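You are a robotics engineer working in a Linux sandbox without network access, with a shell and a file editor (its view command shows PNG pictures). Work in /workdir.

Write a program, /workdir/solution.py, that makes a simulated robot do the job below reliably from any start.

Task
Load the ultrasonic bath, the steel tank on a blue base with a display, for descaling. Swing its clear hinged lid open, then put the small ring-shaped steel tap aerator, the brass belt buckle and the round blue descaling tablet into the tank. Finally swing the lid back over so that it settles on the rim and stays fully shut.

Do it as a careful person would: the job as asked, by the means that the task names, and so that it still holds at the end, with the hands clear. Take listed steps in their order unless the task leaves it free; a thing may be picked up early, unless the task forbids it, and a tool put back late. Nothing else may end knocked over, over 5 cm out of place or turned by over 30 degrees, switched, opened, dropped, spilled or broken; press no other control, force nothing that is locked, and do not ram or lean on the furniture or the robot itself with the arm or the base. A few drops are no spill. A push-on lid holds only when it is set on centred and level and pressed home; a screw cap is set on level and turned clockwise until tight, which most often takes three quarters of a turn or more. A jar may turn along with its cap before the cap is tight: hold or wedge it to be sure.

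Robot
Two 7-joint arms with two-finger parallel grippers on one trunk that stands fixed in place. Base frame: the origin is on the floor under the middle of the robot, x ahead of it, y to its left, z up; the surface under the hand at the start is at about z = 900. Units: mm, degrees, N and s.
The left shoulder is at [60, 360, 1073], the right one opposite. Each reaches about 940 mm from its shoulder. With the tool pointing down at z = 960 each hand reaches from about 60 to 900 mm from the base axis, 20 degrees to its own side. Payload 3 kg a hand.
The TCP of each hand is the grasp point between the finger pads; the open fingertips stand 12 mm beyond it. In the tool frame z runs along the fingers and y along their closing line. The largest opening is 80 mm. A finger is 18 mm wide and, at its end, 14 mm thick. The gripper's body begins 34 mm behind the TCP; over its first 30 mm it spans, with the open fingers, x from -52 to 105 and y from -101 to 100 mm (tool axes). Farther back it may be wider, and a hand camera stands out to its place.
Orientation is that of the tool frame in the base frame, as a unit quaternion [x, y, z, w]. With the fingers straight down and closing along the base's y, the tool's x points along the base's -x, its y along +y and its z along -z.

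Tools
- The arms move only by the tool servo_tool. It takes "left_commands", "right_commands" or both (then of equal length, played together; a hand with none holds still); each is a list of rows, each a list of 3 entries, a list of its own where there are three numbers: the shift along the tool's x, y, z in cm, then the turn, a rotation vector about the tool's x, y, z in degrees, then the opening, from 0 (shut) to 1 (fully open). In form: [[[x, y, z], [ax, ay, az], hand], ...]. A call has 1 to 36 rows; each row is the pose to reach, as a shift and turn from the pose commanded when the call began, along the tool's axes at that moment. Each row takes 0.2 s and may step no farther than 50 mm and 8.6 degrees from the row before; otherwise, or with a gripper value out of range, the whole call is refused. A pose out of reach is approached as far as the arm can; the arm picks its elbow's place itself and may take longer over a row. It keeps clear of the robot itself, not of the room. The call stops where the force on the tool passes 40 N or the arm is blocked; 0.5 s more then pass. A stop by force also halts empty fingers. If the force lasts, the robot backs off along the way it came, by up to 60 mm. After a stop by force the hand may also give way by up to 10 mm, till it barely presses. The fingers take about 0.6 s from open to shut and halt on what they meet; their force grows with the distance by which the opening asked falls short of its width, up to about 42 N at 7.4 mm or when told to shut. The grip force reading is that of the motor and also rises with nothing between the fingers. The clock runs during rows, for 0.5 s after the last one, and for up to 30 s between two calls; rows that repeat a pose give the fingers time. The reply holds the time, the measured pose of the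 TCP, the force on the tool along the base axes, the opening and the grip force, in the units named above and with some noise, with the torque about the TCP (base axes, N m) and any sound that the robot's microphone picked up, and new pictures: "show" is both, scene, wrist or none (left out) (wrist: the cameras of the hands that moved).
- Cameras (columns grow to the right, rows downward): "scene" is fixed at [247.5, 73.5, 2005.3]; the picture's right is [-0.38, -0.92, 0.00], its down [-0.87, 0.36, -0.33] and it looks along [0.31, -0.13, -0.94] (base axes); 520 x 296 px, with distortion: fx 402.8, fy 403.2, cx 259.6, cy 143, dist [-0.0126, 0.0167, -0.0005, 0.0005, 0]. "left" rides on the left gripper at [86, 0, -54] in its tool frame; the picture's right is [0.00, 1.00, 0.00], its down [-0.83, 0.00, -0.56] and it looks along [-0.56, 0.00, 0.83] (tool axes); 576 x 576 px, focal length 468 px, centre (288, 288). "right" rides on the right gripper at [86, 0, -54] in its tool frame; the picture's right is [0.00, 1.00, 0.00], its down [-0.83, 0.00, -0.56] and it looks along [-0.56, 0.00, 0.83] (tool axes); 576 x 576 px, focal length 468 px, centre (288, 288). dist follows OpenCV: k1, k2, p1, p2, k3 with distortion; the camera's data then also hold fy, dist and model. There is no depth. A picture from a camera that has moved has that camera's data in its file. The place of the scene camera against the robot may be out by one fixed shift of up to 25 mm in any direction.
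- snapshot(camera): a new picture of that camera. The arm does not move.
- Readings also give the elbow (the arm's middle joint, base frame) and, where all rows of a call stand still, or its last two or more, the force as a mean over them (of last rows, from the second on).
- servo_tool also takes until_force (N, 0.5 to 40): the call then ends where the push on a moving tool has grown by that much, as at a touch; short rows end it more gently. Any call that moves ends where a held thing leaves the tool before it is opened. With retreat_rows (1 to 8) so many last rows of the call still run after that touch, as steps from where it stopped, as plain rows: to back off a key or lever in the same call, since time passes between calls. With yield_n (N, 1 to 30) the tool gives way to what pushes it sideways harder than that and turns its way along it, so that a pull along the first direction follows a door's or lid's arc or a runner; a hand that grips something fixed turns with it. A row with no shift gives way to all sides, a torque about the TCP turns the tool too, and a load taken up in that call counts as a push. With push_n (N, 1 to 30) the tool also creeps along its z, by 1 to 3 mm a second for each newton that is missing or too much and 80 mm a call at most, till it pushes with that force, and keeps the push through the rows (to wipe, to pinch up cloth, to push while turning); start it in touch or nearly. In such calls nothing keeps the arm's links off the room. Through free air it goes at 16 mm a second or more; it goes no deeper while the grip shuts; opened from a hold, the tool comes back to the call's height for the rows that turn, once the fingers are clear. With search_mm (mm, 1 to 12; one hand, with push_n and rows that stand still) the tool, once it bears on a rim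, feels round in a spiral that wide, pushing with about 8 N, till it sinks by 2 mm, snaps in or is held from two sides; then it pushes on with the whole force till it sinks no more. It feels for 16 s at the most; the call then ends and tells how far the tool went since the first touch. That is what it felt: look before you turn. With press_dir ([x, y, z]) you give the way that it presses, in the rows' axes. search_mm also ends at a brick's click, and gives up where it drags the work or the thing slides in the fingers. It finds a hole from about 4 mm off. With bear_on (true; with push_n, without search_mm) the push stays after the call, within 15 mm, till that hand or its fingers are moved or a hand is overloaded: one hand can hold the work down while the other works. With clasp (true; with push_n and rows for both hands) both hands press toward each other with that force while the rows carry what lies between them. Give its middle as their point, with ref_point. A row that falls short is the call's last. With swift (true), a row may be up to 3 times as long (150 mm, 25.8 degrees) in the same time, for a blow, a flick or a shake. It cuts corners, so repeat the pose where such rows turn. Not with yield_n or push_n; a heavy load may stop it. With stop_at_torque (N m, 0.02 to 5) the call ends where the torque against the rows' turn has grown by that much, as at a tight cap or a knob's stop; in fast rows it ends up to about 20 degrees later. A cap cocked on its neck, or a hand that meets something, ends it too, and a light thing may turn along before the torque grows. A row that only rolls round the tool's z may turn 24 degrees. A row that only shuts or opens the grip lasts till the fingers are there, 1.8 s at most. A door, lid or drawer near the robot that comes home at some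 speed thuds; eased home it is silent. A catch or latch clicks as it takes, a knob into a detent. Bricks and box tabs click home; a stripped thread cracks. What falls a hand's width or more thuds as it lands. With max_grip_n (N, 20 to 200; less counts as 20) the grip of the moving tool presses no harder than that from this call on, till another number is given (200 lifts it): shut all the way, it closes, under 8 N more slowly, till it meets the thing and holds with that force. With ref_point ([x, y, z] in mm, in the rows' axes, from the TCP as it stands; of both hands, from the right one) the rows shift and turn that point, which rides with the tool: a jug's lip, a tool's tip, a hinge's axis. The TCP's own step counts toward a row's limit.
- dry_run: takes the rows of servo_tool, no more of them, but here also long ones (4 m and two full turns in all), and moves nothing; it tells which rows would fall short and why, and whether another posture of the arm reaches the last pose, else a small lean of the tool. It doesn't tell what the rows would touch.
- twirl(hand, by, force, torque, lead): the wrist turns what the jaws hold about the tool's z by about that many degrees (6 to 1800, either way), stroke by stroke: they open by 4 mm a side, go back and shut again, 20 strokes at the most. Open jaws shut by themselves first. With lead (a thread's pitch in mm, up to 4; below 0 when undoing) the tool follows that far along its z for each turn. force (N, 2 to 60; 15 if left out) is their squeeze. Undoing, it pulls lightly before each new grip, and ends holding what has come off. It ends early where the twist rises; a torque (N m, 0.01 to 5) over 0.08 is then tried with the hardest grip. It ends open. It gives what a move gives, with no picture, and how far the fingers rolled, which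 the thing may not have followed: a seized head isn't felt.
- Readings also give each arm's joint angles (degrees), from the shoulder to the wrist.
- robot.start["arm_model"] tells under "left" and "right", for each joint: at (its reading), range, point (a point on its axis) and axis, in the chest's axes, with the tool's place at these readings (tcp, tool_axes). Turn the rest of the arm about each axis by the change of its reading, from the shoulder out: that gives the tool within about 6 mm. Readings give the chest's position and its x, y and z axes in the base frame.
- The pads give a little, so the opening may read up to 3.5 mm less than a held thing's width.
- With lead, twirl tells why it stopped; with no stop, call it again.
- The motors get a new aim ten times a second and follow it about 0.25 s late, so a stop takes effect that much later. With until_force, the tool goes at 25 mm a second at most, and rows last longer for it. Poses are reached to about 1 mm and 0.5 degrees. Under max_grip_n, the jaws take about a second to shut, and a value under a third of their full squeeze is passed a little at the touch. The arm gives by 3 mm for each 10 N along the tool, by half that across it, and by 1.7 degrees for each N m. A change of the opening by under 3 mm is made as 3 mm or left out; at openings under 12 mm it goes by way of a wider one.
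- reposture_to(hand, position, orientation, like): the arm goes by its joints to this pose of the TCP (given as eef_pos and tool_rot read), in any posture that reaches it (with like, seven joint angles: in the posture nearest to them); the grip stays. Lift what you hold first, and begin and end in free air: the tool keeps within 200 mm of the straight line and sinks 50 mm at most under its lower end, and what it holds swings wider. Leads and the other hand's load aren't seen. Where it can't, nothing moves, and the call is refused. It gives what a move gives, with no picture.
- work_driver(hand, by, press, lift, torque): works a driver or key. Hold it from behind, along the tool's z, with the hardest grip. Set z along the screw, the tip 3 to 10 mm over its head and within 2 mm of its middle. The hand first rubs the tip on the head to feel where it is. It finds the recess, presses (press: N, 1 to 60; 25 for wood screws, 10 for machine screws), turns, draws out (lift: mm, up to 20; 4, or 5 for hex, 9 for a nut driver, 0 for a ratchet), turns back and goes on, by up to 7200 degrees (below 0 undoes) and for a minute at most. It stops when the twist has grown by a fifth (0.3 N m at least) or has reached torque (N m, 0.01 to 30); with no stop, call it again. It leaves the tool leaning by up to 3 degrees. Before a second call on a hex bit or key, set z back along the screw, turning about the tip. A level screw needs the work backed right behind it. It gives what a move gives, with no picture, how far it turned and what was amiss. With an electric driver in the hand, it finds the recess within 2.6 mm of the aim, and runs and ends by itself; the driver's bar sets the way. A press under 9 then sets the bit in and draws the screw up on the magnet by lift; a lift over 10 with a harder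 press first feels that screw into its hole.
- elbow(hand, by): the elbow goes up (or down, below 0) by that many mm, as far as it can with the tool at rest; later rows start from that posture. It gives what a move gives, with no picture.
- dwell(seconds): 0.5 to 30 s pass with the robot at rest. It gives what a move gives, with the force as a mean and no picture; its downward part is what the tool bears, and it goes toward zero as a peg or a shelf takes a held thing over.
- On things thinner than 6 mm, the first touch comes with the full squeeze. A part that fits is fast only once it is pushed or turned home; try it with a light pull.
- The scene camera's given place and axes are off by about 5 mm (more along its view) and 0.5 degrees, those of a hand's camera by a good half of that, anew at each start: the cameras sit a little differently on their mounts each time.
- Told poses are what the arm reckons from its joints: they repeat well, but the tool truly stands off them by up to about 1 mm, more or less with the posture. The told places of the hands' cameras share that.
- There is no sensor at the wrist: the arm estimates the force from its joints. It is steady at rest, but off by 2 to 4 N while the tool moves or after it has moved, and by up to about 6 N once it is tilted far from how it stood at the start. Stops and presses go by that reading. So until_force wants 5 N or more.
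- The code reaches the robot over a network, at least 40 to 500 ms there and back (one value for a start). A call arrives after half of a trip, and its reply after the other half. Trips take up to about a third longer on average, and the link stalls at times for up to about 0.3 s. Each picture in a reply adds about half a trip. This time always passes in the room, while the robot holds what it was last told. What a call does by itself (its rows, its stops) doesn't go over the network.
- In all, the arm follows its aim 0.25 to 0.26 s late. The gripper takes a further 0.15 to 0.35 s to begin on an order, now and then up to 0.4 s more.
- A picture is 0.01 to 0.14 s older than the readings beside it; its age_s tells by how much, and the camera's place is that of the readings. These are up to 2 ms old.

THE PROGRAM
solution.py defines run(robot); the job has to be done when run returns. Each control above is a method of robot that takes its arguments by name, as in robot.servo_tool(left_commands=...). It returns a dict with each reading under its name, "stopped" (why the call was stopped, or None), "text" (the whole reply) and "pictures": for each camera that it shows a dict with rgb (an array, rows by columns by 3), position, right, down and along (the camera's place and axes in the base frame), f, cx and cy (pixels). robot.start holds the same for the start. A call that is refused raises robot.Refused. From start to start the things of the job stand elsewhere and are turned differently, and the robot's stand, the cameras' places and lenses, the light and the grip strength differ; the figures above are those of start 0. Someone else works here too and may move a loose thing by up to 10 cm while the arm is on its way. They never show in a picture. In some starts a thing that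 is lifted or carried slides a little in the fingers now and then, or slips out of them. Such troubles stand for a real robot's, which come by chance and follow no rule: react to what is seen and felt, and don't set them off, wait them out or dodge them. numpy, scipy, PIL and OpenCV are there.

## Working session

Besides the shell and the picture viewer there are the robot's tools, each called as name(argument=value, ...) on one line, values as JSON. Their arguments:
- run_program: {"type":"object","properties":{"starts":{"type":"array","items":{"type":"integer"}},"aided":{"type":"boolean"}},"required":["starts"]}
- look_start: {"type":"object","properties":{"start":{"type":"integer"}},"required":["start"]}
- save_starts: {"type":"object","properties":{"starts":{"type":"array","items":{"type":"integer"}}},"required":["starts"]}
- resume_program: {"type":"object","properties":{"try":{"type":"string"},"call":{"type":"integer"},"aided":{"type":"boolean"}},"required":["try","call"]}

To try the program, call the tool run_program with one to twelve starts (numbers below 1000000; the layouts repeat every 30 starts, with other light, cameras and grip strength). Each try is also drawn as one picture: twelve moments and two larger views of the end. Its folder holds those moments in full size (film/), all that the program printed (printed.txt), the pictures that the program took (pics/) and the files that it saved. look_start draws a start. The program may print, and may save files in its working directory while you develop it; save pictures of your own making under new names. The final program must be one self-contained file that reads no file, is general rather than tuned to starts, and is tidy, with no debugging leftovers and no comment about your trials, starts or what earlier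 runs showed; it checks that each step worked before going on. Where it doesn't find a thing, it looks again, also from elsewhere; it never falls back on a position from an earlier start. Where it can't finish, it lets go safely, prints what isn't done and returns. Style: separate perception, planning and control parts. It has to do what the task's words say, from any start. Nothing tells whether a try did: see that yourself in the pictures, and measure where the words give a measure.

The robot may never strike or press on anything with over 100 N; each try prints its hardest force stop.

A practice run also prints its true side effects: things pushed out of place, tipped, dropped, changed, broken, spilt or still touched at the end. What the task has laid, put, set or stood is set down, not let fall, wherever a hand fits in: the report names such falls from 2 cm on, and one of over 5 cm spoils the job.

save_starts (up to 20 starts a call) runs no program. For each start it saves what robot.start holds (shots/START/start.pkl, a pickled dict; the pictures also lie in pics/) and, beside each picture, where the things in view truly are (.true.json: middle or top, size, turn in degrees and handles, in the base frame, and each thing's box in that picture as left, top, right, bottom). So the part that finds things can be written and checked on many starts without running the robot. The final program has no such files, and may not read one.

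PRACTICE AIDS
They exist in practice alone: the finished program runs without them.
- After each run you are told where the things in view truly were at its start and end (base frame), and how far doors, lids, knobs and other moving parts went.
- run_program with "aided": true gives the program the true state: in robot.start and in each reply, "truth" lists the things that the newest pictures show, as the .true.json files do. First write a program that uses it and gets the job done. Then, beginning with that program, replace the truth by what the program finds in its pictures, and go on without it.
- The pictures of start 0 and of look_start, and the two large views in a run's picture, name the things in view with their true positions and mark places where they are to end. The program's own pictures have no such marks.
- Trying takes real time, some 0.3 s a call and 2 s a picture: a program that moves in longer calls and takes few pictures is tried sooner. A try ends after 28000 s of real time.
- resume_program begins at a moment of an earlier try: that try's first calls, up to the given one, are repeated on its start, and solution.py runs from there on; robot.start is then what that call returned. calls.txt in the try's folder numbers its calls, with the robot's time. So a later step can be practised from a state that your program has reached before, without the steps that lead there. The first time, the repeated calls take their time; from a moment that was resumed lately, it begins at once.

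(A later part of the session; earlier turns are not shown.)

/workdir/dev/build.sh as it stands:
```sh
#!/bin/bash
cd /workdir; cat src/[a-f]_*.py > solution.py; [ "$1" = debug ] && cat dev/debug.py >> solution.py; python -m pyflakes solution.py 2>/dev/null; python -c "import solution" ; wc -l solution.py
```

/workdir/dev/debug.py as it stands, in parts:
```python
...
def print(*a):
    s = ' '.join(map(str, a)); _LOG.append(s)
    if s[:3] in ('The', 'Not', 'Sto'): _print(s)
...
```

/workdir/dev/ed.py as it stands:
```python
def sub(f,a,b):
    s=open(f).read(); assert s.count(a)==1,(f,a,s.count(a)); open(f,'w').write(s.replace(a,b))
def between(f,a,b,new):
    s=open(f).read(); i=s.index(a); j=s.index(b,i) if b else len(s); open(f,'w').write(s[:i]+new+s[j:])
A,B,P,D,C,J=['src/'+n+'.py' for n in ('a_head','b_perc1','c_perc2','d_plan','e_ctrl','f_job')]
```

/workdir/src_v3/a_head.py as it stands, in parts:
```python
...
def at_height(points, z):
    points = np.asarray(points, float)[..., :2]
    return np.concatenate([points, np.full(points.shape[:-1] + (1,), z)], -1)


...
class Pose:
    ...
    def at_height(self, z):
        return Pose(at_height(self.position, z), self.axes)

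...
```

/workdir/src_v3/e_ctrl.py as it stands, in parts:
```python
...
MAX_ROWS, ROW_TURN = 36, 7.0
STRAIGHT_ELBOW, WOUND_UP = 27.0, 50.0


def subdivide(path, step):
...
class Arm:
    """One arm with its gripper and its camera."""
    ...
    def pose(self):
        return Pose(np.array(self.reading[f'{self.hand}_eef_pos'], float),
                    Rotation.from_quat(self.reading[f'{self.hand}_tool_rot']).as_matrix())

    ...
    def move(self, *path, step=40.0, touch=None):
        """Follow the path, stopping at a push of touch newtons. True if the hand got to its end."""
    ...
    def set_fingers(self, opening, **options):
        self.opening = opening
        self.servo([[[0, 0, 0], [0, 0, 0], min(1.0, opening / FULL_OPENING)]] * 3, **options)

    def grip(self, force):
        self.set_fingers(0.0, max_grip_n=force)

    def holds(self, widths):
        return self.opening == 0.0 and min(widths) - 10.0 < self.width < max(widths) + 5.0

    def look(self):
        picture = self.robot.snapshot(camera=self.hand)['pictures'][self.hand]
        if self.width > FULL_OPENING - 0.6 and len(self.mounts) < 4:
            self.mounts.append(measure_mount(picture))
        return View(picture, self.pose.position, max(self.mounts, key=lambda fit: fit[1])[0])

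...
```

run_program(starts=[20,21,22,23,24], aided=false)

```text
start 20: the program ran to its end; ended at 343 s after 149 calls; force stops 1, the hardest at 40 N; side effects: none; picture: runs/027_start20/film.png
truly, at the start (base frame, mm): ultrasonic bath lid middle [695.0, 80.0, 1041.0], turned to -0.0 degrees (shut 0.0, open 105.0); tap aerator middle [419.0, 264.0, 908.0], turned -151.0 degrees; ultrasonic bath top [700.0, 80.0, 954.0], turned -90.0 degrees; brass belt buckle middle [633.0, 269.0, 904.0], turned 124.0 degrees; descaling tablet middle [370.0, -279.0, 908.0], turned -168.0 degrees
truly, at the end (base frame, mm): ultrasonic bath lid middle [693.0, 82.0, 1041.0], turned to -0.0 degrees (shut 0.0, open 105.0); tap aerator middle [674.0, 138.0, 962.0], turned 111.0 degrees; ultrasonic bath top [698.0, 82.0, 954.0], turned -91.0 degrees; brass belt buckle middle [683.0, 37.0, 958.0], turned 179.0 degrees; descaling tablet middle [701.0, 114.0, 962.0], turned -169.0 degrees; wind-up torch crank middle [517.0, -558.0, 966.0], turned to 0.0 degrees (shut 0.0, open 360.0); sponge middle [500.0, 350.0, 916.0]; battery tester button middle [526.0, -334.0, 927.0], slid to -0.0 (shut 0.0, open 3.0); wind-up torch switch switch middle [559.0, -501.0, 941.0], turned to -0.0 degrees (shut 0.0, open 20.0); nail brush middle [460.0, 560.0, 917.0], turned -75.0 degrees; battery tester middle [560.0, -360.0, 919.0], turned -90.0 degrees; wind-up torch middle [551.0, -535.0, 920.0], turned -104.0 degrees; battery charger refresh button middle [525.0, -200.0, 925.0], slid to -0.0 (shut 0.0, open 3.0); battery charger middle [580.0, -200.0, 918.0], turned -90.0 degrees; ultrasonic bath time button middle [601.0, 153.0, 946.0], slid to -0.0 (shut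 0.0, open 3.0); yellow sponge middle [640.0, 560.0, 916.0]
truly, parts that move: ultrasonic bath lid turns from 0 (shut) to 105 (open) degrees: -0 at the start, -0 to 102.4 on the way, -0 at the end; ultrasonic bath time button slides from 0 (shut) to 3 (open) mm: -0 at the start, -0 to -0 on the way, -0 at the end; battery charger refresh button slides from 0 (shut) to 3 (open) mm: -0 at the start, -0 to -0 on the way, -0 at the end; battery tester button slides from 0 (shut) to 3 (open) mm: -0 at the start, -0 to -0 on the way, -0 at the end; wind-up torch crank turns from 0 (shut) to 360 (open) degrees: 0 at the start, 0 to 0 on the way, 0 at the end; wind-up torch switch switch turns from 0 (shut) to 20 (open) degrees: -0 at the start, -0 to -0 on the way, -0 at the end; ultrasonic bath start button slides from 0 (shut) to 3 (open) mm: -0 at the start, -0 to -0 on the way, -0 at the end; tea towel holder bottom arm turns from 0 (shut) to 80 (open) degrees: 8 at the start, 8 to 8 on the way, 8 at the end
The belt buckle slipped out of the fingers.
The bath is loaded and its lid is shut.

start 21: the program ran to its end; ended at 293 s after 115 calls; force stops 0; side effects: none; picture: runs/027_start21/film.png
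truly, at the start (base frame, mm): ultrasonic bath lid middle [695.0, -20.0, 1041.0], turned to -0.0 degrees (shut 0.0, open 105.0); tap aerator middle [544.0, 133.0, 908.0], turned 10.0 degrees; ultrasonic bath top [700.0, -20.0, 954.0], turned -90.0 degrees; brass belt buckle middle [655.0, 141.0, 904.0], turned 13.0 degrees; descaling tablet middle [305.0, -287.0, 908.0], turned 105.0 degrees
truly, at the end (base frame, mm): ultrasonic bath lid middle [692.0, -21.0, 1041.0], turned to -0.0 degrees (shut 0.0, open 105.0); tap aerator middle [671.0, 35.0, 962.0], turned 23.0 degrees; ultrasonic bath top [697.0, -21.0, 954.0], turned -90.0 degrees; brass belt buckle middle [680.0, -67.0, 958.0], turned 90.0 degrees; descaling tablet middle [700.0, 12.0, 962.0], turned 103.0 degrees; nail brush middle [460.0, 460.0, 917.0], turned -75.0 degrees; battery tester button middle [526.0, -434.0, 927.0], slid to -0.0 (shut 0.0, open 3.0); battery charger refresh button middle [525.0, -300.0, 925.0], slid to -0.0 (shut 0.0, open 3.0); battery tester middle [560.0, -460.0, 919.0], turned -90.0 degrees; sponge middle [500.0, 250.0, 916.0]; battery charger middle [580.0, -300.0, 918.0], turned -90.0 degrees; wind-up torch crank middle [518.0, -658.0, 966.0], turned to 0.0 degrees (shut 0.0, open 360.0); wind-up torch switch switch middle [559.0, -601.0, 941.0], turned to -0.0 degrees (shut 0.0, open 20.0); yellow sponge middle [640.0, 460.0, 916.0]; wind-up torch middle [551.0, -635.0, 920.0], turned -104.0 degrees
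truly, parts that move: ultrasonic bath lid turns from 0 (shut) to 105 (open) degrees: -0 at the start, -0 to 101.5 on the way, -0 at the end; battery charger refresh button slides from 0 (shut) to 3 (open) mm: -0 at the start, -0 to -0 on the way, -0 at the end; ultrasonic bath start button slides from 0 (shut) to 3 (open) mm: -0 at the start, -0 to -0 on the way, -0 at the end; ultrasonic bath time button slides from 0 (shut) to 3 (open) mm: -0 at the start, -0 to -0 on the way, -0 at the end; left top drawer slides from 0 (shut) to 380 (open) mm: 0 at the start, 0 to 0 on the way, 0 at the end; crank washer crank turns from 0 (shut) to 360 (open) degrees: 0 at the start, 0 to 0 on the way, 0 at the end; battery tester button slides from 0 (shut) to 3 (open) mm: -0 at the start, -0 to -0 on the way, -0 at the end; wind-up torch crank turns from 0 (shut) to 360 (open) degrees: 0 at the start, 0 to 0 on the way, 0 at the end
The bath is loaded and its lid is shut.

start 22: the program ran to its end; ended at 353 s after 135 calls; force stops 0; side effects: none; picture: runs/027_start22/film.png
truly, at the start (base frame, mm): ultrasonic bath lid middle [745.0, 30.0, 1041.0], turned to -0.0 degrees (shut 0.0, open 105.0); tap aerator middle [536.0, 209.0, 908.0], turned 113.0 degrees; brass belt buckle middle [588.0, 53.0, 904.0], turned -116.0 degrees; descaling tablet middle [516.0, -351.0, 908.0], turned -58.0 degrees
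truly, at the end (base frame, mm): ultrasonic bath lid middle [753.0, 28.0, 1041.0], turned to -0.0 degrees (shut 0.0, open 105.0); ultrasonic bath top [758.0, 28.0, 954.0], turned -90.0 degrees; brass belt buckle middle [741.0, -20.0, 958.0], turned -91.0 degrees; descaling tablet middle [760.0, 61.0, 962.0], turned -57.0 degrees; nail brush middle [510.0, 510.0, 917.0], turned -75.0 degrees; battery tester button middle [576.0, -384.0, 927.0], slid to -0.0 (shut 0.0, open 3.0); sponge middle [550.0, 300.0, 916.0]; wind-up torch crank middle [567.0, -608.0, 966.0], turned to 0.0 degrees (shut 0.0, open 360.0); battery tester middle [610.0, -410.0, 919.0], turned -90.0 degrees; battery charger refresh button middle [575.0, -250.0, 925.0], slid to -0.0 (shut 0.0, open 3.0); wind-up torch switch switch middle [609.0, -551.0, 941.0], turned to -0.0 degrees (shut 0.0, open 20.0); wind-up torch middle [601.0, -585.0, 920.0], turned -104.0 degrees; battery charger middle [630.0, -250.0, 918.0], turned -90.0 degrees
truly, parts that move: ultrasonic bath lid turns from 0 (shut) to 105 (open) degrees: -0 at the start, -0 to 102.7 on the way, -0 at the end; battery charger refresh button slides from 0 (shut) to 3 (open) mm: -0 at the start, -0 to -0 on the way, -0 at the end; battery tester button slides from 0 (shut) to 3 (open) mm: -0 at the start, -0 to -0 on the way, -0 at the end; ultrasonic bath time button slides from 0 (shut) to 3 (open) mm: -0 at the start, -0 to -0 on the way, -0 at the end; ultrasonic bath start button slides from 0 (shut) to 3 (open) mm: -0 at the start, -0 to -0 on the way, -0 at the end; left top drawer slides from 0 (shut) to 380 (open) mm: 0 at the start, 0 to 0 on the way, 0 at the end; crank washer crank turns from 0 (shut) to 360 (open) degrees: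 0 at the start, 0 to 0 on the way, 0 at the end; wind-up torch switch switch turns from 0 (shut) to 20 (open) degrees: -0 at the start, -0 to -0 on the way, -0 at the end
The bath is loaded and its lid is shut.

start 23: the program ran to its end; ended at 254 s after 112 calls; force stops 0; side effects: none; picture: runs/027_start23/film.png
truly, at the start (base frame, mm): ultrasonic bath lid middle [745.0, -20.0, 1041.0], turned to -0.0 degrees (shut 0.0, open 105.0); tap aerator middle [589.0, 88.0, 908.0], turned 93.0 degrees; ultrasonic bath top [750.0, -20.0, 954.0], turned -90.0 degrees; brass belt buckle middle [566.0, 18.0, 904.0], turned -156.0 degrees; descaling tablet middle [478.0, -267.0, 908.0], turned 40.0 degrees
truly, at the end (base frame, mm): ultrasonic bath lid middle [741.0, -21.0, 1041.0], turned to -0.0 degrees (shut 0.0, open 105.0); tap aerator middle [726.0, 44.0, 962.0], turned 89.0 degrees; ultrasonic bath top [746.0, -21.0, 954.0], turned -91.0 degrees; brass belt buckle middle [731.0, -69.0, 958.0], turned 178.0 degrees; descaling tablet middle [750.0, 11.0, 962.0], turned 39.0 degrees; battery tester button middle [576.0, -434.0, 927.0], slid to -0.0 (shut 0.0, open 3.0); battery charger refresh button middle [575.0, -300.0, 925.0], slid to -0.0 (shut 0.0, open 3.0); sponge middle [550.0, 250.0, 916.0]; battery tester middle [610.0, -460.0, 919.0], turned -90.0 degrees; wind-up torch crank middle [568.0, -658.0, 966.0], turned to 0.0 degrees (shut 0.0, open 360.0); battery charger middle [630.0, -300.0, 918.0], turned -90.0 degrees; wind-up torch switch switch middle [609.0, -601.0, 941.0], turned to -0.0 degrees (shut 0.0, open 20.0)
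truly, parts that move: ultrasonic bath lid turns from 0 (shut) to 105 (open) degrees: -0 at the start, -0 to 102.1 on the way, -0 at the end; battery charger refresh button slides from 0 (shut) to 3 (open) mm: -0 at the start, -0 to -0 on the way, -0 at the end; ultrasonic bath time button slides from 0 (shut) to 3 (open) mm: -0 at the start, -0 to -0 on the way, -0 at the end; ultrasonic bath start button slides from 0 (shut) to 3 (open) mm: -0 at the start, -0 to -0 on the way, -0 at the end; left top drawer slides from 0 (shut) to 380 (open) mm: 0 at the start, 0 to 0 on the way, 0 at the end; tea towel holder bottom arm turns from 0 (shut) to 80 (open) degrees: 8 at the start, 8 to 8 on the way, 8 at the end; crank washer crank turns from 0 (shut) to 360 (open) degrees: 0 at the start, 0 to 0 on the way, 0 at the end; tea towel holder second arm turns from 0 (shut) to 80 (open) degrees: 13 at the start, 13 to 13 on the way, 13 at the end
The bath is loaded and its lid is shut.

start 24: the program ran to its end; ended at 269 s after 128 calls; force stops 0; side effects: none; picture: runs/027_start24/film.png
truly, at the start (base frame, mm): ultrasonic bath lid middle [695.0, 80.0, 1041.0], turned to -0.0 degrees (shut 0.0, open 105.0); tap aerator middle [505.0, 282.0, 908.0], turned -109.0 degrees; ultrasonic bath top [700.0, 80.0, 954.0], turned -90.0 degrees; brass belt buckle middle [566.0, 242.0, 904.0], turned -104.0 degrees; descaling tablet middle [235.0, -139.0, 908.0], turned 170.0 degrees
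truly, at the end (base frame, mm): ultrasonic bath lid middle [689.0, 80.0, 1041.0], turned to -0.0 degrees (shut 0.0, open 105.0); ultrasonic bath top [694.0, 80.0, 954.0], turned -90.0 degrees; descaling tablet middle [698.0, 113.0, 962.0], turned 169.0 degrees; wind-up torch crank middle [517.0, -558.0, 966.0], turned to 0.0 degrees (shut 0.0, open 360.0); sponge middle [500.0, 350.0, 916.0]; battery tester button middle [526.0, -334.0, 927.0], slid to -0.0 (shut 0.0, open 3.0); wind-up torch switch switch middle [559.0, -501.0, 941.0], turned to -0.0 degrees (shut 0.0, open 20.0); nail brush middle [460.0, 560.0, 917.0], turned -75.0 degrees; battery tester middle [560.0, -360.0, 919.0], turned -90.0 degrees; wind-up torch middle [551.0, -535.0, 920.0], turned -104.0 degrees; battery charger refresh button middle [525.0, -200.0, 925.0], slid to -0.0 (shut 0.0, open 3.0); battery charger middle [580.0, -200.0, 918.0], turned -90.0 degrees; ultrasonic bath time button middle [597.0, 150.0, 946.0], slid to -0.0 (shut 0.0, open 3.0)
truly, parts that move: ultrasonic bath lid turns from 0 (shut) to 105 (open) degrees: -0 at the start, -0 to 101.4 on the way, -0 at the end; ultrasonic bath time button slides from 0 (shut) to 3 (open) mm: -0 at the start, -0 to -0 on the way, -0 at the end; battery charger refresh button slides from 0 (shut) to 3 (open) mm: -0 at the start, -0 to -0 on the way, -0 at the end; battery tester button slides from 0 (shut) to 3 (open) mm: -0 at the start, -0 to -0 on the way, -0 at the end; wind-up torch crank turns from 0 (shut) to 360 (open) degrees: 0 at the start, 0 to 0 on the way, 0 at the end; wind-up torch switch switch turns from 0 (shut) to 20 (open) degrees: -0 at the start, -0 to -0 on the way, -0 at the end; ultrasonic bath start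 button slides from 0 (shut) to 3 (open) mm: -0 at the start, -0 to -0 on the way, -0 at the end; left top drawer slides from 0 (shut) to 380 (open) mm: 0 at the start, 0 to 0 on the way, 0 at the end
The bath is loaded and its lid is shut.
```

```bash
cd /workdir && ls runs/027_start20 runs/027_start20/pics | head -90 | tr '\n' ' '; echo; head -5 runs/027_start20/calls.txt | cut -c1-250; grep -n -i "stop" runs/027_start20/calls.txt | cut -c1-250 | head -20; ls runs/027_start24/pics | tr '\n' ' '; ls runs/027_start24/film
```

```text
runs/027_start20: calls.txt film film.png pics printed.txt solution.py  runs/027_start20/pics: 000_left.json 000_left.png 000_right.json 000_right.png 000_scene.json 000_scene.png 003_right.json 003_right.png 007_left.json 007_left.png 010_left.json 010_left.png 011_left.json 011_left.png 013_left.json 013_left.png 022_left.json 022_left.png 029_right.json 029_right.png 033_left.json 033_left.png 035_left.json 035_left.png 040_left.json 040_left.png 047_left.json 047_left.png 054_left.json 054_left.png 065_left.json 065_left.png 072_left.json 072_left.png 078_left.json 078_left.png 088_left.json 088_left.png 093_right.json 093_right.png 096_left.json 096_left.png 099_left.json 099_left.png 104_left.json 104_left.png 106_left.json 106_left.png 112_left.json 112_left.png 118_left.json 118_left.png 128_left.json 128_left.png 135_right.json 135_right.png 140_right.json 140_right.png 146_right.json 146_right.png 155_right.json 155_right.png 161_left.json 161_left.png 163_left.json 163_left.png 166_left.json 166_left.png 178_left.json 178_left.png 
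1 2.2 s servo_tool
2 4.0 s servo_tool
3 4.2 s snapshot
4 7.6 s servo_tool
5 9.9 s servo_tool
000_left.json 000_left.png 000_right.json 000_right.png 000_scene.json 000_scene.png 003_right.json 003_right.png 007_left.json 007_left.png 010_left.json 010_left.png 011_left.json 011_left.png 013_left.json 013_left.png 022_left.json 022_left.png 029_right.json 029_right.png 033_left.json 033_left.png 035_left.json 035_left.png 038_left.json 038_left.png 045_left.json 045_left.png 052_left.json 052_left.png 063_left.json 063_left.png 068_left.json 068_left.png 074_left.json 074_left.png 080_left.json 080_left.png 090_left.json 090_left.png 097_right.json 097_right.png 101_left.json 101_left.png 103_left.json 103_left.png 105_left.json 105_left.png 110_right.json 110_right.png 116_right.json 116_right.png 122_right.json 122_right.png 131_right.json 131_right.png 138_left.json 138_left.png 140_left.json 140_left.png 142_left.json 142_left.png 154_left.json 154_left.png 00_0s.png
01_18s.png
02_36s.png
03_56s.png
04_74s.png
05_92s.png
06_111s.png
07_139s.png
08_168s.png
09_203s.png
10_229s.png
11_269s.png
```

View /workdir/runs/027_start20/film.png

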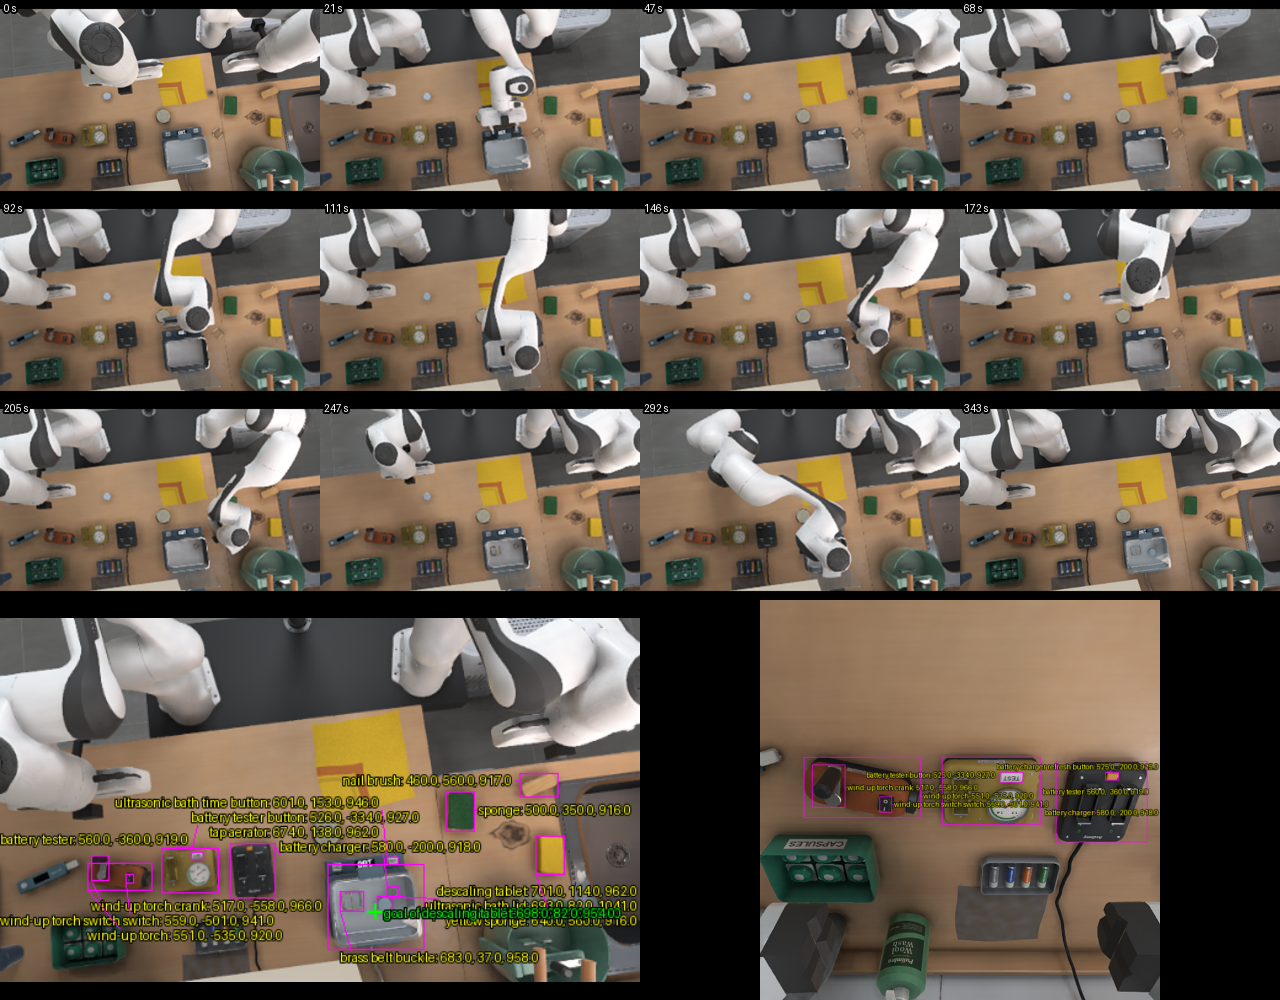

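```bash
cd /workdir && cat > dev/ends.py <<'E'
import sys,glob,os,cv2,numpy as np
# the last look into the tank of each try, and the last picture of the lid
rows=[]
for d in sorted(glob.glob(f'runs/{sys.argv[1]}_start*'),key=lambda s:int(s.split('start')[1])):
    P=sorted(p for p in glob.glob(d+'/pics/*.png') if not os.path.basename(p).startswith('000'))
    ims=[cv2.resize(cv2.imread(p),(300,300),interpolation=cv2.INTER_AREA) for p in (P[int(sys.argv[2]) if len(sys.argv)>2 else -5],P[-1])]
    cv2.putText(ims[0],d.split('start')[1],(5,20),0,0.7,(0,255,255),2)
    rows.append(np.vstack(ims))
cv2.imwrite('view/m.jpg',np.hstack(rows))
E
python dev/ends.py 027; awk '{print $1":"$2":"substr($4,1,4)}' runs/027_start20/calls.txt | tr '\n' ' '
```

```text
1:2.2:serv 2:4.0:serv 3:4.2:snap 4:7.6:serv 5:9.9:serv 6:10.2:snap 7:13.6:serv 8:13.8:snap 9:14.4:snap 10:18.3:serv 11:18.5:snap 12:20.5:serv 13:22.6:serv 14:25.2:serv 15:32.7:serv 16:34.5:serv 17:36.2:serv 18:36.4:snap 19:39.3:serv 20:42.4:serv 21:47.2:repo 22:49.3:serv 23:49.6:snap 24:52.1:serv 25:54.4:serv 26:54.6:snap 27:56.7:serv 28:56.9:snap 29:61.9:serv 30:62.9:repo 31:64.9:serv 32:65.1:snap 33:66.7:dry_ 34:68.2:dry_ 35:71.8:serv 36:78.3:serv 37:78.5:snap 38:82.1:serv 39:84.2:serv 40:87.1:serv 41:92.2:serv 42:92.5:snap 43:96.7:serv 44:99.4:serv 45:101.1:serv 46:104.0:serv 47:105.2:serv 48:107.3:serv 49:110.9:serv 50:111.1:snap 51:112.4:serv 52:116.1:serv 53:125.9:serv 54:127.1:repo 55:129.4:serv 56:129.7:snap 57:130.8:dry_ 58:132.5:dry_ 59:135.2:serv 60:141.7:serv 61:142.0:snap 62:145.8:serv 63:148.5:serv 64:149.6:serv 65:154.0:serv 66:155.1:serv 67:156.4:serv 68:157.8:serv 69:158.0:snap 70:161.3:serv 71:162.6:repo 72:164.7:serv 73:165.0:snap 74:167.3:serv 75:169.7:serv 76:169.9:snap 77:171.7:serv 78:171.9:snap 79:183.2:serv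 80:184.2:repo 81:186.6:serv 82:186.8:snap 83:188.9:serv 84:189.1:snap 85:190.0:dry_ 86:191.7:dry_ 87:194.6:serv 88:201.2:serv 89:201.4:snap 90:205.2:serv 91:208.0:serv 92:210.3:serv 93:214.8:serv 94:215.1:snap 95:219.3:serv 96:221.8:serv 97:223.6:serv 98:226.5:serv 99:227.6:serv 100:229.6:serv 101:233.1:serv 102:233.3:snap 103:234.6:serv 104:238.3:serv 105:243.6:serv 106:244.7:repo 107:246.8:serv 108:247.1:snap 109:248.5:dry_ 110:250.1:dry_ 111:251.4:serv 112:257.9:serv 113:258.2:snap 114:261.8:serv 115:264.1:serv 116:266.2:serv 117:271.6:serv 118:271.8:snap 119:276.2:serv 120:278.9:serv 121:280.7:serv 122:283.6:serv 123:284.8:serv 124:286.9:serv 125:290.4:serv 126:290.6:snap 127:291.9:serv 128:295.6:serv 129:299.8:serv 130:302.8:serv 131:303.0:snap 132:305.3:serv 133:305.6:snap 134:309.1:serv 135:309.3:snap 136:311.2:serv 137:313.3:serv 138:315.8:serv 139:323.8:serv 140:325.7:serv 141:326.9:serv 142:330.2:serv 143:331.4:serv 144:333.1:serv 145:334.9:serv 146:335.1:snap 147:338.5:serv 148:341.4:serv 149:342.4:repo 
```

View /workdir/view/m.jpg

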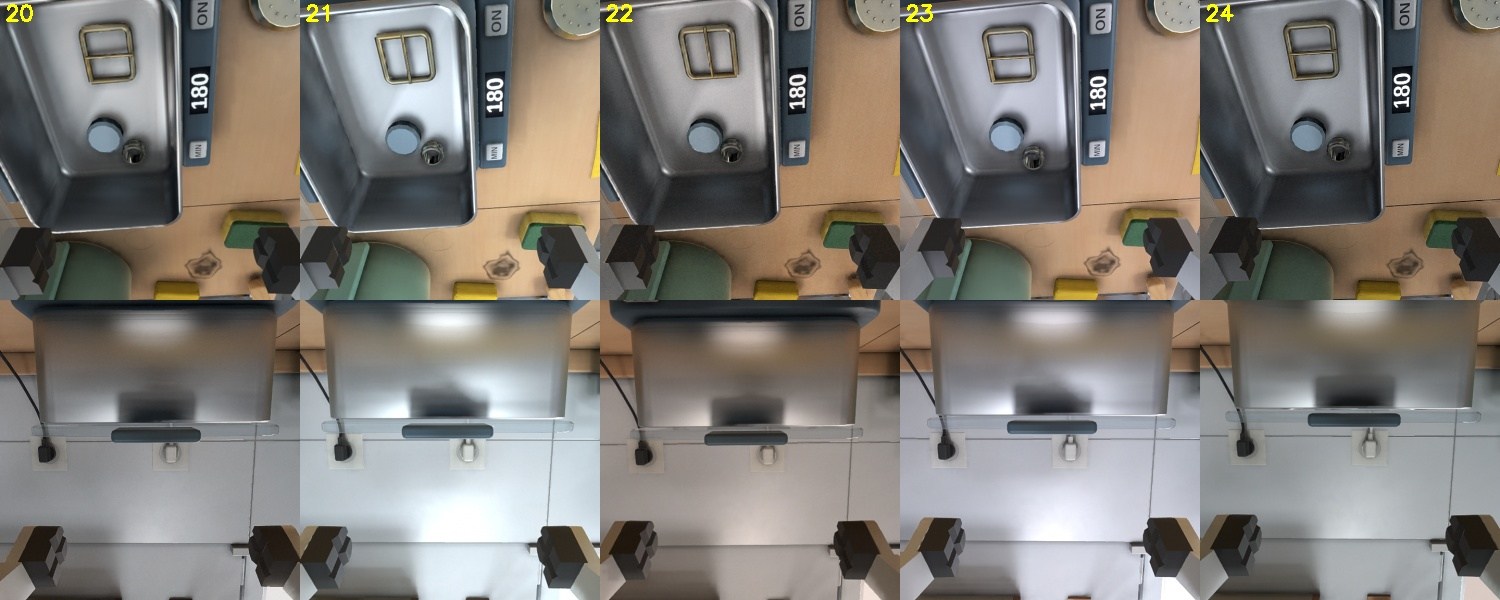

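```bash
cd /workdir && cp solution.py final_v1.py && dev/build.sh debug
```

```text
1323 solution.py
```

run_program(starts=[20], aided=true)

```text
start 20: the program ran to its end; ended at 277 s after 118 calls; force stops 0; side effects: none; picture: runs/028_start20/film.png
truly, at the start (base frame, mm): ultrasonic bath lid middle [695.0, 80.0, 1041.0], turned to -0.0 degrees (shut 0.0, open 105.0); tap aerator middle [419.0, 264.0, 908.0], turned -151.0 degrees; ultrasonic bath top [700.0, 80.0, 954.0], turned -90.0 degrees; brass belt buckle middle [633.0, 269.0, 904.0], turned 124.0 degrees; descaling tablet middle [370.0, -279.0, 908.0], turned -168.0 degrees
truly, at the end (base frame, mm): ultrasonic bath lid middle [694.0, 83.0, 1041.0], turned to -0.0 degrees (shut 0.0, open 105.0); tap aerator middle [673.0, 138.0, 962.0], turned 114.0 degrees; ultrasonic bath top [699.0, 83.0, 954.0], turned -90.0 degrees; brass belt buckle middle [682.0, 37.0, 958.0], turned 178.0 degrees; descaling tablet middle [701.0, 115.0, 962.0], turned -168.0 degrees; wind-up torch crank middle [517.0, -558.0, 966.0], turned to 0.0 degrees (shut 0.0, open 360.0); sponge middle [500.0, 350.0, 916.0]; battery tester button middle [526.0, -334.0, 927.0], slid to -0.0 (shut 0.0, open 3.0); wind-up torch switch switch middle [559.0, -501.0, 941.0], turned to -0.0 degrees (shut 0.0, open 20.0); nail brush middle [460.0, 560.0, 917.0], turned -75.0 degrees; battery tester middle [560.0, -360.0, 919.0], turned -90.0 degrees; wind-up torch middle [551.0, -535.0, 920.0], turned -104.0 degrees; battery charger refresh button middle [525.0, -200.0, 925.0], slid to -0.0 (shut 0.0, open 3.0); battery charger middle [580.0, -200.0, 918.0], turned -90.0 degrees; ultrasonic bath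 time button middle [600.0, 152.0, 946.0], slid to -0.0 (shut 0.0, open 3.0); yellow sponge middle [640.0, 560.0, 916.0]
truly, parts that move: ultrasonic bath lid turns from 0 (shut) to 105 (open) degrees: -0 at the start, -0 to 102 on the way, -0 at the end; ultrasonic bath time button slides from 0 (shut) to 3 (open) mm: -0 at the start, -0 to -0 on the way, -0 at the end; battery charger refresh button slides from 0 (shut) to 3 (open) mm: -0 at the start, -0 to -0 on the way, -0 at the end; battery tester button slides from 0 (shut) to 3 (open) mm: -0 at the start, -0 to -0 on the way, -0 at the end; wind-up torch crank turns from 0 (shut) to 360 (open) degrees: 0 at the start, 0 to 0 on the way, 0 at the end; wind-up torch switch switch turns from 0 (shut) to 20 (open) degrees: -0 at the start, -0 to -0 on the way, -0 at the end; ultrasonic bath start button slides from 0 (shut) to 3 (open) mm: -0 at the start, -0 to -0 on the way, -0 at the end; tea towel holder bottom arm turns from 0 (shut) to 80 (open) degrees: 8 at the start, 8 to 8 on the way, 8 at the end
The bath is loaded and its lid is shut.
```

```bash
cd /workdir && dev/build.sh && grep -n "pick\|plan_grasps\|slipped\|carry" runs/028_start20/log.txt | sed -n 8,30p | cut -c1-420
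```

```text
1261 solution.py
55:  t94 l carry<put_in_tank<load n16 [ 674.2  129.8 1001.3] [-0. -0. 24.] F[-0.4, -0.7, -0.3] w22.0 q[-107  -48  116   88   20   75    9] el1256 
56:  t96 l carry<put_in_tank<load n9 [674.4 128.9 978.6] [ 0. -0. 24.] F[2.4, 1.3, 2.0] w22.0 q[-107  -50  117   89   21   73   10] el1248 
73:plan_grasps (0.3s): (82, [(array([-60.,  -0.,   0.]), 48.0), (array([-60.,  -0.,   0.]), 48.0), (array([-92.,  -0.,   0.]), 60.0)])
77:  t132 l hover_over<pick<load n10 [ 630.   273.2 1120.5] [-60.  -0.   0.] F[0.9, 0.3, -0.4] w68.0 q[-35   4  45 107  -4  70 -49] el1383 
78:  t138 l hover_over<pick<load n6 [631.5 272.  984.9] [-60.   0.  -0.] F[0.9, -0.3, 0.1] w68.0 q[-35  15  46 118 -13  52 -42] el1363 
81:  t142 l pick<load n4 [634.3 269.3 920.4] [-60.   0.   0.] F[0.5, 0.1, 0.3] w68.0 q[-31  22  41 120 -21  45 -37] el1342 
82:  t145 l pick<load n12 [634.2 268.8 912. ] [-60.  -0.   0.] F[1.1, 0.1, 0.8] w68.0 q[-30  23  41 120 -21  44 -36] el1339 ["stopped in row 10 (left hand): the force on the tool changed by as much as was asked; the commanded pose now lies on the row's line, as far along as the tool got"]
83:  t147 l set_fingers<grip<pick<load n3 [634.3 268.9 912. ] [-60.  -0.   0.] F[1.1, 0.1, 0.7] w47.5 q[-30  23  41 120 -21  45 -36] el1339 
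84:  t152 l carry<put_in_tank<load n18 [ 533.    81.  1134.8] [-1. -0.  0.] F[0.8, 1.3, -1.3] w47.5 q[-24  -3  54 111   3  71  28] el1391 
87:  t156 l carry<put_in_tank<load n16 [ 685.    41.3 1004.5] [  1.   0. -21.] F[-0.1, -0.4, 0.0] w47.5 q[-15  35  47  96  -7  50  28] el1300 
88:  t159 l carry<put_in_tank<load n10 [684.1  40.8 979.8] [  1.   0. -21.] F[-0.9, -0.4, 1.9] w47.5 q[-14  36  45  97  -8  47  28] el1293 
105:plan_grasps (0.8s): (285, [(array([ 0., -0.,  0.]), 38.0), (array([15., -0.,  0.]), 38.0), (array([-15.,  -0.,   0.]), 38.0)])
109:  t188 r hover_over<pick<load n3 [ 370.5 -278.9 1119.4] [ 0. -0.  0.] F[-0.6, 0.1, -0.6] w58.0 q[ 19 -44  -4 150  -2  74  17] el1359 
110:  t194 r hover_over<pick<load n6 [ 369.9 -278.9  985.3] [ 0. -0.  0.] F[1.5, -0.4, -0.5] w58.0 q[ 18 -35  -4 165  -3  50  17] el1379 
113:  t198 r pick<load n4 [ 369.9 -278.7  923.1] [ 0.  0. -0.] F[-0.2, 0.8, 1.5] w58.0 q[ 18 -25  -4 169  -3  35  17] el1394 
114:  t200 r pick<load n7 [ 370.1 -278.5  915.3] [ 0.  0. -0.] F[-0.7, 1.3, 0.8] w58.0 q[ 18 -23  -4 170  -3  34  17] el1396 
115:  t202 r set_fingers<grip<pick<load n3 [ 370.4 -278.4  915.5] [ 0. -0.  0.] F[-0.7, 1.5, 0.3] w37.1 q[ 18 -23  -4 169  -3  34  17] el1396 
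116:  t208 r carry<put_in_tank<load n23 [ 533.3   81.2 1136.5] [0. 0. 0.] F[0.4, 0.2, 0.1] w37.1 q[30 16 16 88 -5 76 45] el1354 
119:  t212 r carry<put_in_tank<load n17 [ 701.9  110.7 1008. ] [-0. -0. 15.] F[0.3, 0.4, 0.1] w37.1 q[25 48 14 60  2 65 34] el1227 
120:  t215 r carry<put_in_tank<load n10 [702.7 111.4 983.8] [-0. -0. 15.] F[-0.7, 1.5, 0.6] w37.1 q[25 49 14 62  2 62 33] el1221 
```

```bash
cd /workdir && cat > solution.py <<'E'
def run(robot):
    r = robot.start
    print(r['stopped'], r['left_eef_pos'], r['left_contact_force'], r['left_gripper_width'], r['left_finger_force'])
    print([l for l in r['text'].split('\n') if 'heard' in l or 'stopped' in l])
    print([t for t in r.get('truth', []) if 'buckle' in str(t)])
E
```

```text
(no output)
```

resume_program(try="027_start20", call=63, aided=true)

```text
start 20: the program ran to its end; ended at 149 s after 0 calls; force stops 0; side effects: none; picture: runs/029_start20/film.png
truly, at the start (base frame, mm): ultrasonic bath lid middle [695.0, 80.0, 1041.0], turned to -0.0 degrees (shut 0.0, open 105.0); tap aerator middle [419.0, 264.0, 908.0], turned -151.0 degrees; ultrasonic bath top [700.0, 80.0, 954.0], turned -90.0 degrees; brass belt buckle middle [633.0, 269.0, 904.0], turned 124.0 degrees; descaling tablet middle [370.0, -279.0, 908.0], turned -168.0 degrees
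truly, at the end (base frame, mm): ultrasonic bath lid middle [788.0, 80.0, 1126.0], turned to 102.3 degrees (shut 0.0, open 105.0); tap aerator middle [676.0, 137.0, 962.0], turned 111.0 degrees; ultrasonic bath top [700.0, 81.0, 954.0], turned -90.0 degrees; brass belt buckle middle [633.0, 269.0, 904.0], turned 124.0 degrees; descaling tablet middle [370.0, -279.0, 908.0], turned -168.0 degrees; ultrasonic bath time button middle [603.0, 152.0, 946.0], slid to -0.0 (shut 0.0, open 3.0); sponge middle [500.0, 350.0, 916.0]; ultrasonic bath middle [682.0, 81.0, 968.0], turned -90.0 degrees; ultrasonic bath start button middle [601.0, 12.0, 946.0], slid to -0.0 (shut 0.0, open 3.0); crank washer middle [840.0, 463.0, 1007.0], turned -90.0 degrees; yellow sponge middle [640.0, 560.0, 916.0]; shower rose middle [510.0, 0.0, 908.0], turned -50.0 degrees; crank washer crank middle [840.0, 449.0, 1057.0], turned to 0.0 degrees (shut 0.0, open 360.0); ultrasonic bath cord middle [902.0, 95.0, 963.0]; yellow duster middle [337.0, 118.0, 901.0], its own corners [[206.0, 235.0, 901.0], [218.0, -4.0, 901.0], [460.0, 6.0, 901.0], [448.0, 245.0, 901.0]], 100% lying open; nail brush middle [460.0, 560.0, 917.0], turned -75.0 degrees
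truly, parts that move: ultrasonic bath lid turns from 0 (shut) to 105 (open) degrees: -0 at the start, -0 to 102.4 on the way, 102.3 at the end; ultrasonic bath time button slides from 0 (shut) to 3 (open) mm: -0 at the start, -0 to -0 on the way, -0 at the end; battery charger refresh button slides from 0 (shut) to 3 (open) mm: -0 at the start, -0 to -0 on the way, -0 at the end; battery tester button slides from 0 (shut) to 3 (open) mm: -0 at the start, -0 to -0 on the way, -0 at the end; wind-up torch crank turns from 0 (shut) to 360 (open) degrees: 0 at the start, 0 to 0 on the way, 0 at the end; wind-up torch switch switch turns from 0 (shut) to 20 (open) degrees: -0 at the start, -0 to -0 on the way, -0 at the end; ultrasonic bath start button slides from 0 (shut) to 3 (open) mm: -0 at the start, -0 to -0 on the way, -0 at the end; tea towel holder bottom arm turns from 0 (shut) to 80 (open) degrees: 8 at the start, 8 to 8 on the way, 8 at the end
stopped in row 10 (left hand): the force on the tool changed by as much as was asked; the commanded pose now lies on the row's line, as far along as the tool got [633.7, 267.7, 912.3] [0.7, 0.0, 1.0] 67.7 0.5
["stopped in row 10 (left hand): the force on the tool changed by as much as was asked; the commanded pose now lies on the row's line, as far along as the tool got"]
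[{'name': 'brass belt buckle', 'centre': [633.0, 269.0, 904.0], 'size': [50.0, 53.0, 11.0], 'yaw': 124.0, 'tilt': 0, 'foot_top_z': [899.0, 909.0]}]
```

resume_program(try="027_start20", call=64, aided=true)

```text
start 20: the program ran to its end; ended at 150 s after 0 calls; force stops 1, the hardest at 40 N; side effects: none; picture: runs/030_start20/film.png
truly, at the start (base frame, mm): ultrasonic bath lid middle [695.0, 80.0, 1041.0], turned to -0.0 degrees (shut 0.0, open 105.0); tap aerator middle [419.0, 264.0, 908.0], turned -151.0 degrees; ultrasonic bath top [700.0, 80.0, 954.0], turned -90.0 degrees; brass belt buckle middle [633.0, 269.0, 904.0], turned 124.0 degrees; descaling tablet middle [370.0, -279.0, 908.0], turned -168.0 degrees
truly, at the end (base frame, mm): ultrasonic bath lid middle [788.0, 80.0, 1126.0], turned to 102.3 degrees (shut 0.0, open 105.0); tap aerator middle [676.0, 137.0, 962.0], turned 111.0 degrees; ultrasonic bath top [700.0, 81.0, 954.0], turned -90.0 degrees; brass belt buckle middle [633.0, 270.0, 904.0], turned 119.0 degrees; descaling tablet middle [370.0, -279.0, 908.0], turned -168.0 degrees; ultrasonic bath time button middle [603.0, 152.0, 946.0], slid to -0.0 (shut 0.0, open 3.0); sponge middle [500.0, 350.0, 916.0]; ultrasonic bath middle [682.0, 81.0, 968.0], turned -90.0 degrees; ultrasonic bath start button middle [601.0, 12.0, 946.0], slid to -0.0 (shut 0.0, open 3.0); crank washer middle [840.0, 463.0, 1007.0], turned -90.0 degrees; yellow sponge middle [640.0, 560.0, 916.0]; shower rose middle [510.0, 0.0, 908.0], turned -50.0 degrees; crank washer crank middle [840.0, 449.0, 1057.0], turned to 0.0 degrees (shut 0.0, open 360.0); ultrasonic bath cord middle [902.0, 95.0, 963.0]; yellow duster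 middle [337.0, 118.0, 901.0], its own corners [[206.0, 235.0, 901.0], [218.0, -4.0, 901.0], [460.0, 6.0, 901.0], [448.0, 245.0, 901.0]], 100% lying open; nail brush middle [460.0, 560.0, 917.0], turned -75.0 degrees
truly, parts that move: ultrasonic bath lid turns from 0 (shut) to 105 (open) degrees: -0 at the start, -0 to 102.3 on the way, 102.3 at the end; ultrasonic bath time button slides from 0 (shut) to 3 (open) mm: -0 at the start, -0 to -0 on the way, -0 at the end; ultrasonic bath start button slides from 0 (shut) to 3 (open) mm: -0 at the start, -0 to -0 on the way, -0 at the end; crank washer crank turns from 0 (shut) to 360 (open) degrees: 0 at the start, 0 to 0 on the way, 0 at the end
stopped in row 1 (left hand): the force on the tool passed its limit at 40 N (the readings are from after the stop); the commanded pose is now the measured one [634.7, 268.8, 912.7] [0.8, 0.4, -1.2] 58.0 0.0
['stopped in row 1 (left hand): the force on the tool passed its limit at 40 N (the readings are from after the stop); the commanded pose is now the measured one']
[{'name': 'brass belt buckle', 'centre': [633.0, 270.0, 904.0], 'size': [50.0, 53.0, 11.0], 'yaw': 119.0, 'tilt': 0, 'foot_top_z': [899.0, 909.0]}]
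```

```bash
cd /workdir && dev/build.sh
```

```text
1261 solution.py
```

```bash
cd /workdir && python - <<'E'
import sys
sys.path.insert(0,'dev')
from ed import *
sub(C,"""    def grip(self, force):
        self.set_fingers(0.0, max_grip_n=force)

    def holds(self, widths):
        return self.opening == 0.0 and min(widths) - 10.0 < self.width < max(widths) + 5.0
""","""    def grip(self, force):
        \"\"\"Shut the fingers; once more if a jolt has halted them on their way.\"\"\"
        for _ in range(2):
            self.set_fingers(0.0, max_grip_n=force)
            if not self.reading['stopped']:
                return

    def holds(self, widths):
        squeezing = self.opening == 0.0 and self.reading[f'{self.hand}_finger_force'] > LEAST_SQUEEZE_N
        return squeezing and min(widths) - 10.0 < self.width < max(widths) + 5.0
""")
sub(C,"""STRAIGHT_ELBOW, WOUND_UP = 27.0, 50.0
""","""STRAIGHT_ELBOW, WOUND_UP = 27.0, 50.0
LEAST_SQUEEZE_N = 4.0
""")
E
dev/build.sh; cat >> solution.py <<'E'


def run(robot):
    a = Arm.__new__(Arm); a.robot = robot; a.hand = 'left'; a.reading = robot.start; a.opening = 0.0
    def show(tag):
        r = a.reading
        print(tag, r['stopped'], r['left_eef_pos'], r['left_contact_force'], r['left_gripper_width'], r['left_finger_force'], a.holds([48, 60]))
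    show('start')
    a.grip(40.0); show('grip')
    a.move(a.pose.at_height(1000)); show('lift')
    a.move(a.pose.at_height(913), step=8); show('down')
    a.set_fingers(68); a.grip(20.0); show('grip20')
E
cat dev/build.sh; grep -n "finger_force\|gripper_width" dev/*.py | head
```

```text
1267 solution.py
#!/bin/bash
cd /workdir; cat src/[a-f]_*.py > solution.py; [ "$1" = debug ] && cat dev/debug.py >> solution.py; python -m pyflakes solution.py 2>/dev/null; python -c "import solution" ; wc -l solution.py
dev/e3.py:35:        b.grip(h, (b.last[h+'_gripper_width']+10)/80, show='wrist')
dev/lib.py:11:        s.r = robot; s.last = robot.start; s.open = {h: min(1.0, robot.start[h+'_gripper_width']/79.5) for h in ('left', 'right')}
dev/lib.py:52:        print(f"t{L['time_s']} {h} {p} {e} F{L[h+'_contact_force']} M{L[h+'_moment']} w{L[h+'_gripper_width']} g{L[h+'_finger_force']} q{L[h+'_joint angles']} stop={L['stopped']} {extra}")
```

resume_program(try="027_start20", call=64, aided=true)

```text
start 20: the program ran to its end; ended at 161 s after 5 calls; force stops 1, the hardest at 40 N; side effects: brass belt buckle is still touched; picture: runs/031_start20/film.png
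truly, at the start (base frame, mm): ultrasonic bath lid middle [695.0, 80.0, 1041.0], turned to -0.0 degrees (shut 0.0, open 105.0); tap aerator middle [419.0, 264.0, 908.0], turned -151.0 degrees; ultrasonic bath top [700.0, 80.0, 954.0], turned -90.0 degrees; brass belt buckle middle [633.0, 269.0, 904.0], turned 124.0 degrees; descaling tablet middle [370.0, -279.0, 908.0], turned -168.0 degrees
truly, at the end (base frame, mm): ultrasonic bath lid middle [788.0, 80.0, 1126.0], turned to 102.3 degrees (shut 0.0, open 105.0); tap aerator middle [676.0, 137.0, 962.0], turned 111.0 degrees; ultrasonic bath top [700.0, 81.0, 954.0], turned -90.0 degrees; brass belt buckle middle [633.0, 269.0, 904.0], turned 120.0 degrees; descaling tablet middle [370.0, -279.0, 908.0], turned -168.0 degrees; ultrasonic bath time button middle [603.0, 152.0, 946.0], slid to -0.0 (shut 0.0, open 3.0); sponge middle [500.0, 350.0, 916.0]; ultrasonic bath middle [682.0, 81.0, 968.0], turned -90.0 degrees; ultrasonic bath start button middle [601.0, 12.0, 946.0], slid to -0.0 (shut 0.0, open 3.0); crank washer middle [840.0, 463.0, 1007.0], turned -90.0 degrees; yellow sponge middle [640.0, 560.0, 916.0]; shower rose middle [510.0, 0.0, 908.0], turned -50.0 degrees; crank washer crank middle [840.0, 449.0, 1057.0], turned to 0.0 degrees (shut 0.0, open 360.0); ultrasonic bath cord middle [902.0, 95.0, 963.0]; yellow duster middle [337.0, 118.0, 901.0], its own corners [[206.0, 235.0, 901.0], [218.0, -4.0, 901.0], [460.0, 6.0, 901.0], [448.0, 245.0, 901.0]], 100% lying open; nail brush middle [460.0, 560.0, 917.0], turned -75.0 degrees
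truly, parts that move: ultrasonic bath lid turns from 0 (shut) to 105 (open) degrees: -0 at the start, -0 to 102.3 on the way, 102.3 at the end; ultrasonic bath time button slides from 0 (shut) to 3 (open) mm: -0 at the start, -0 to -0 on the way, -0 at the end; ultrasonic bath start button slides from 0 (shut) to 3 (open) mm: -0 at the start, -0 to -0 on the way, -0 at the end; crank washer crank turns from 0 (shut) to 360 (open) degrees: 0 at the start, 0 to 0 on the way, 0 at the end
start stopped in row 1 (left hand): the force on the tool passed its limit at 40 N (the readings are from after the stop); the commanded pose is now the measured one [634.7, 268.8, 912.7] [0.8, 0.4, -1.2] 58.0 0.0 False
grip None [634.8, 268.6, 912.5] [0.7, 0.2, -0.7] 47.5 43.6 True
lift None [634.1, 267.7, 999.8] [1.4, 0.0, -2.2] 47.5 43.4 True
down None [634.8, 268.3, 913.1] [0.2, 0.7, 0.9] 47.5 43.6 True
grip20 None [634.8, 268.4, 913.1] [0.1, 0.5, 1.4] 48.2 16.3 True
```

```bash
cd /workdir && dev/build.sh
```

```text
1267 solution.py
```

```bash
cd /workdir && dev/build.sh debug
```

```text
1329 solution.py
```

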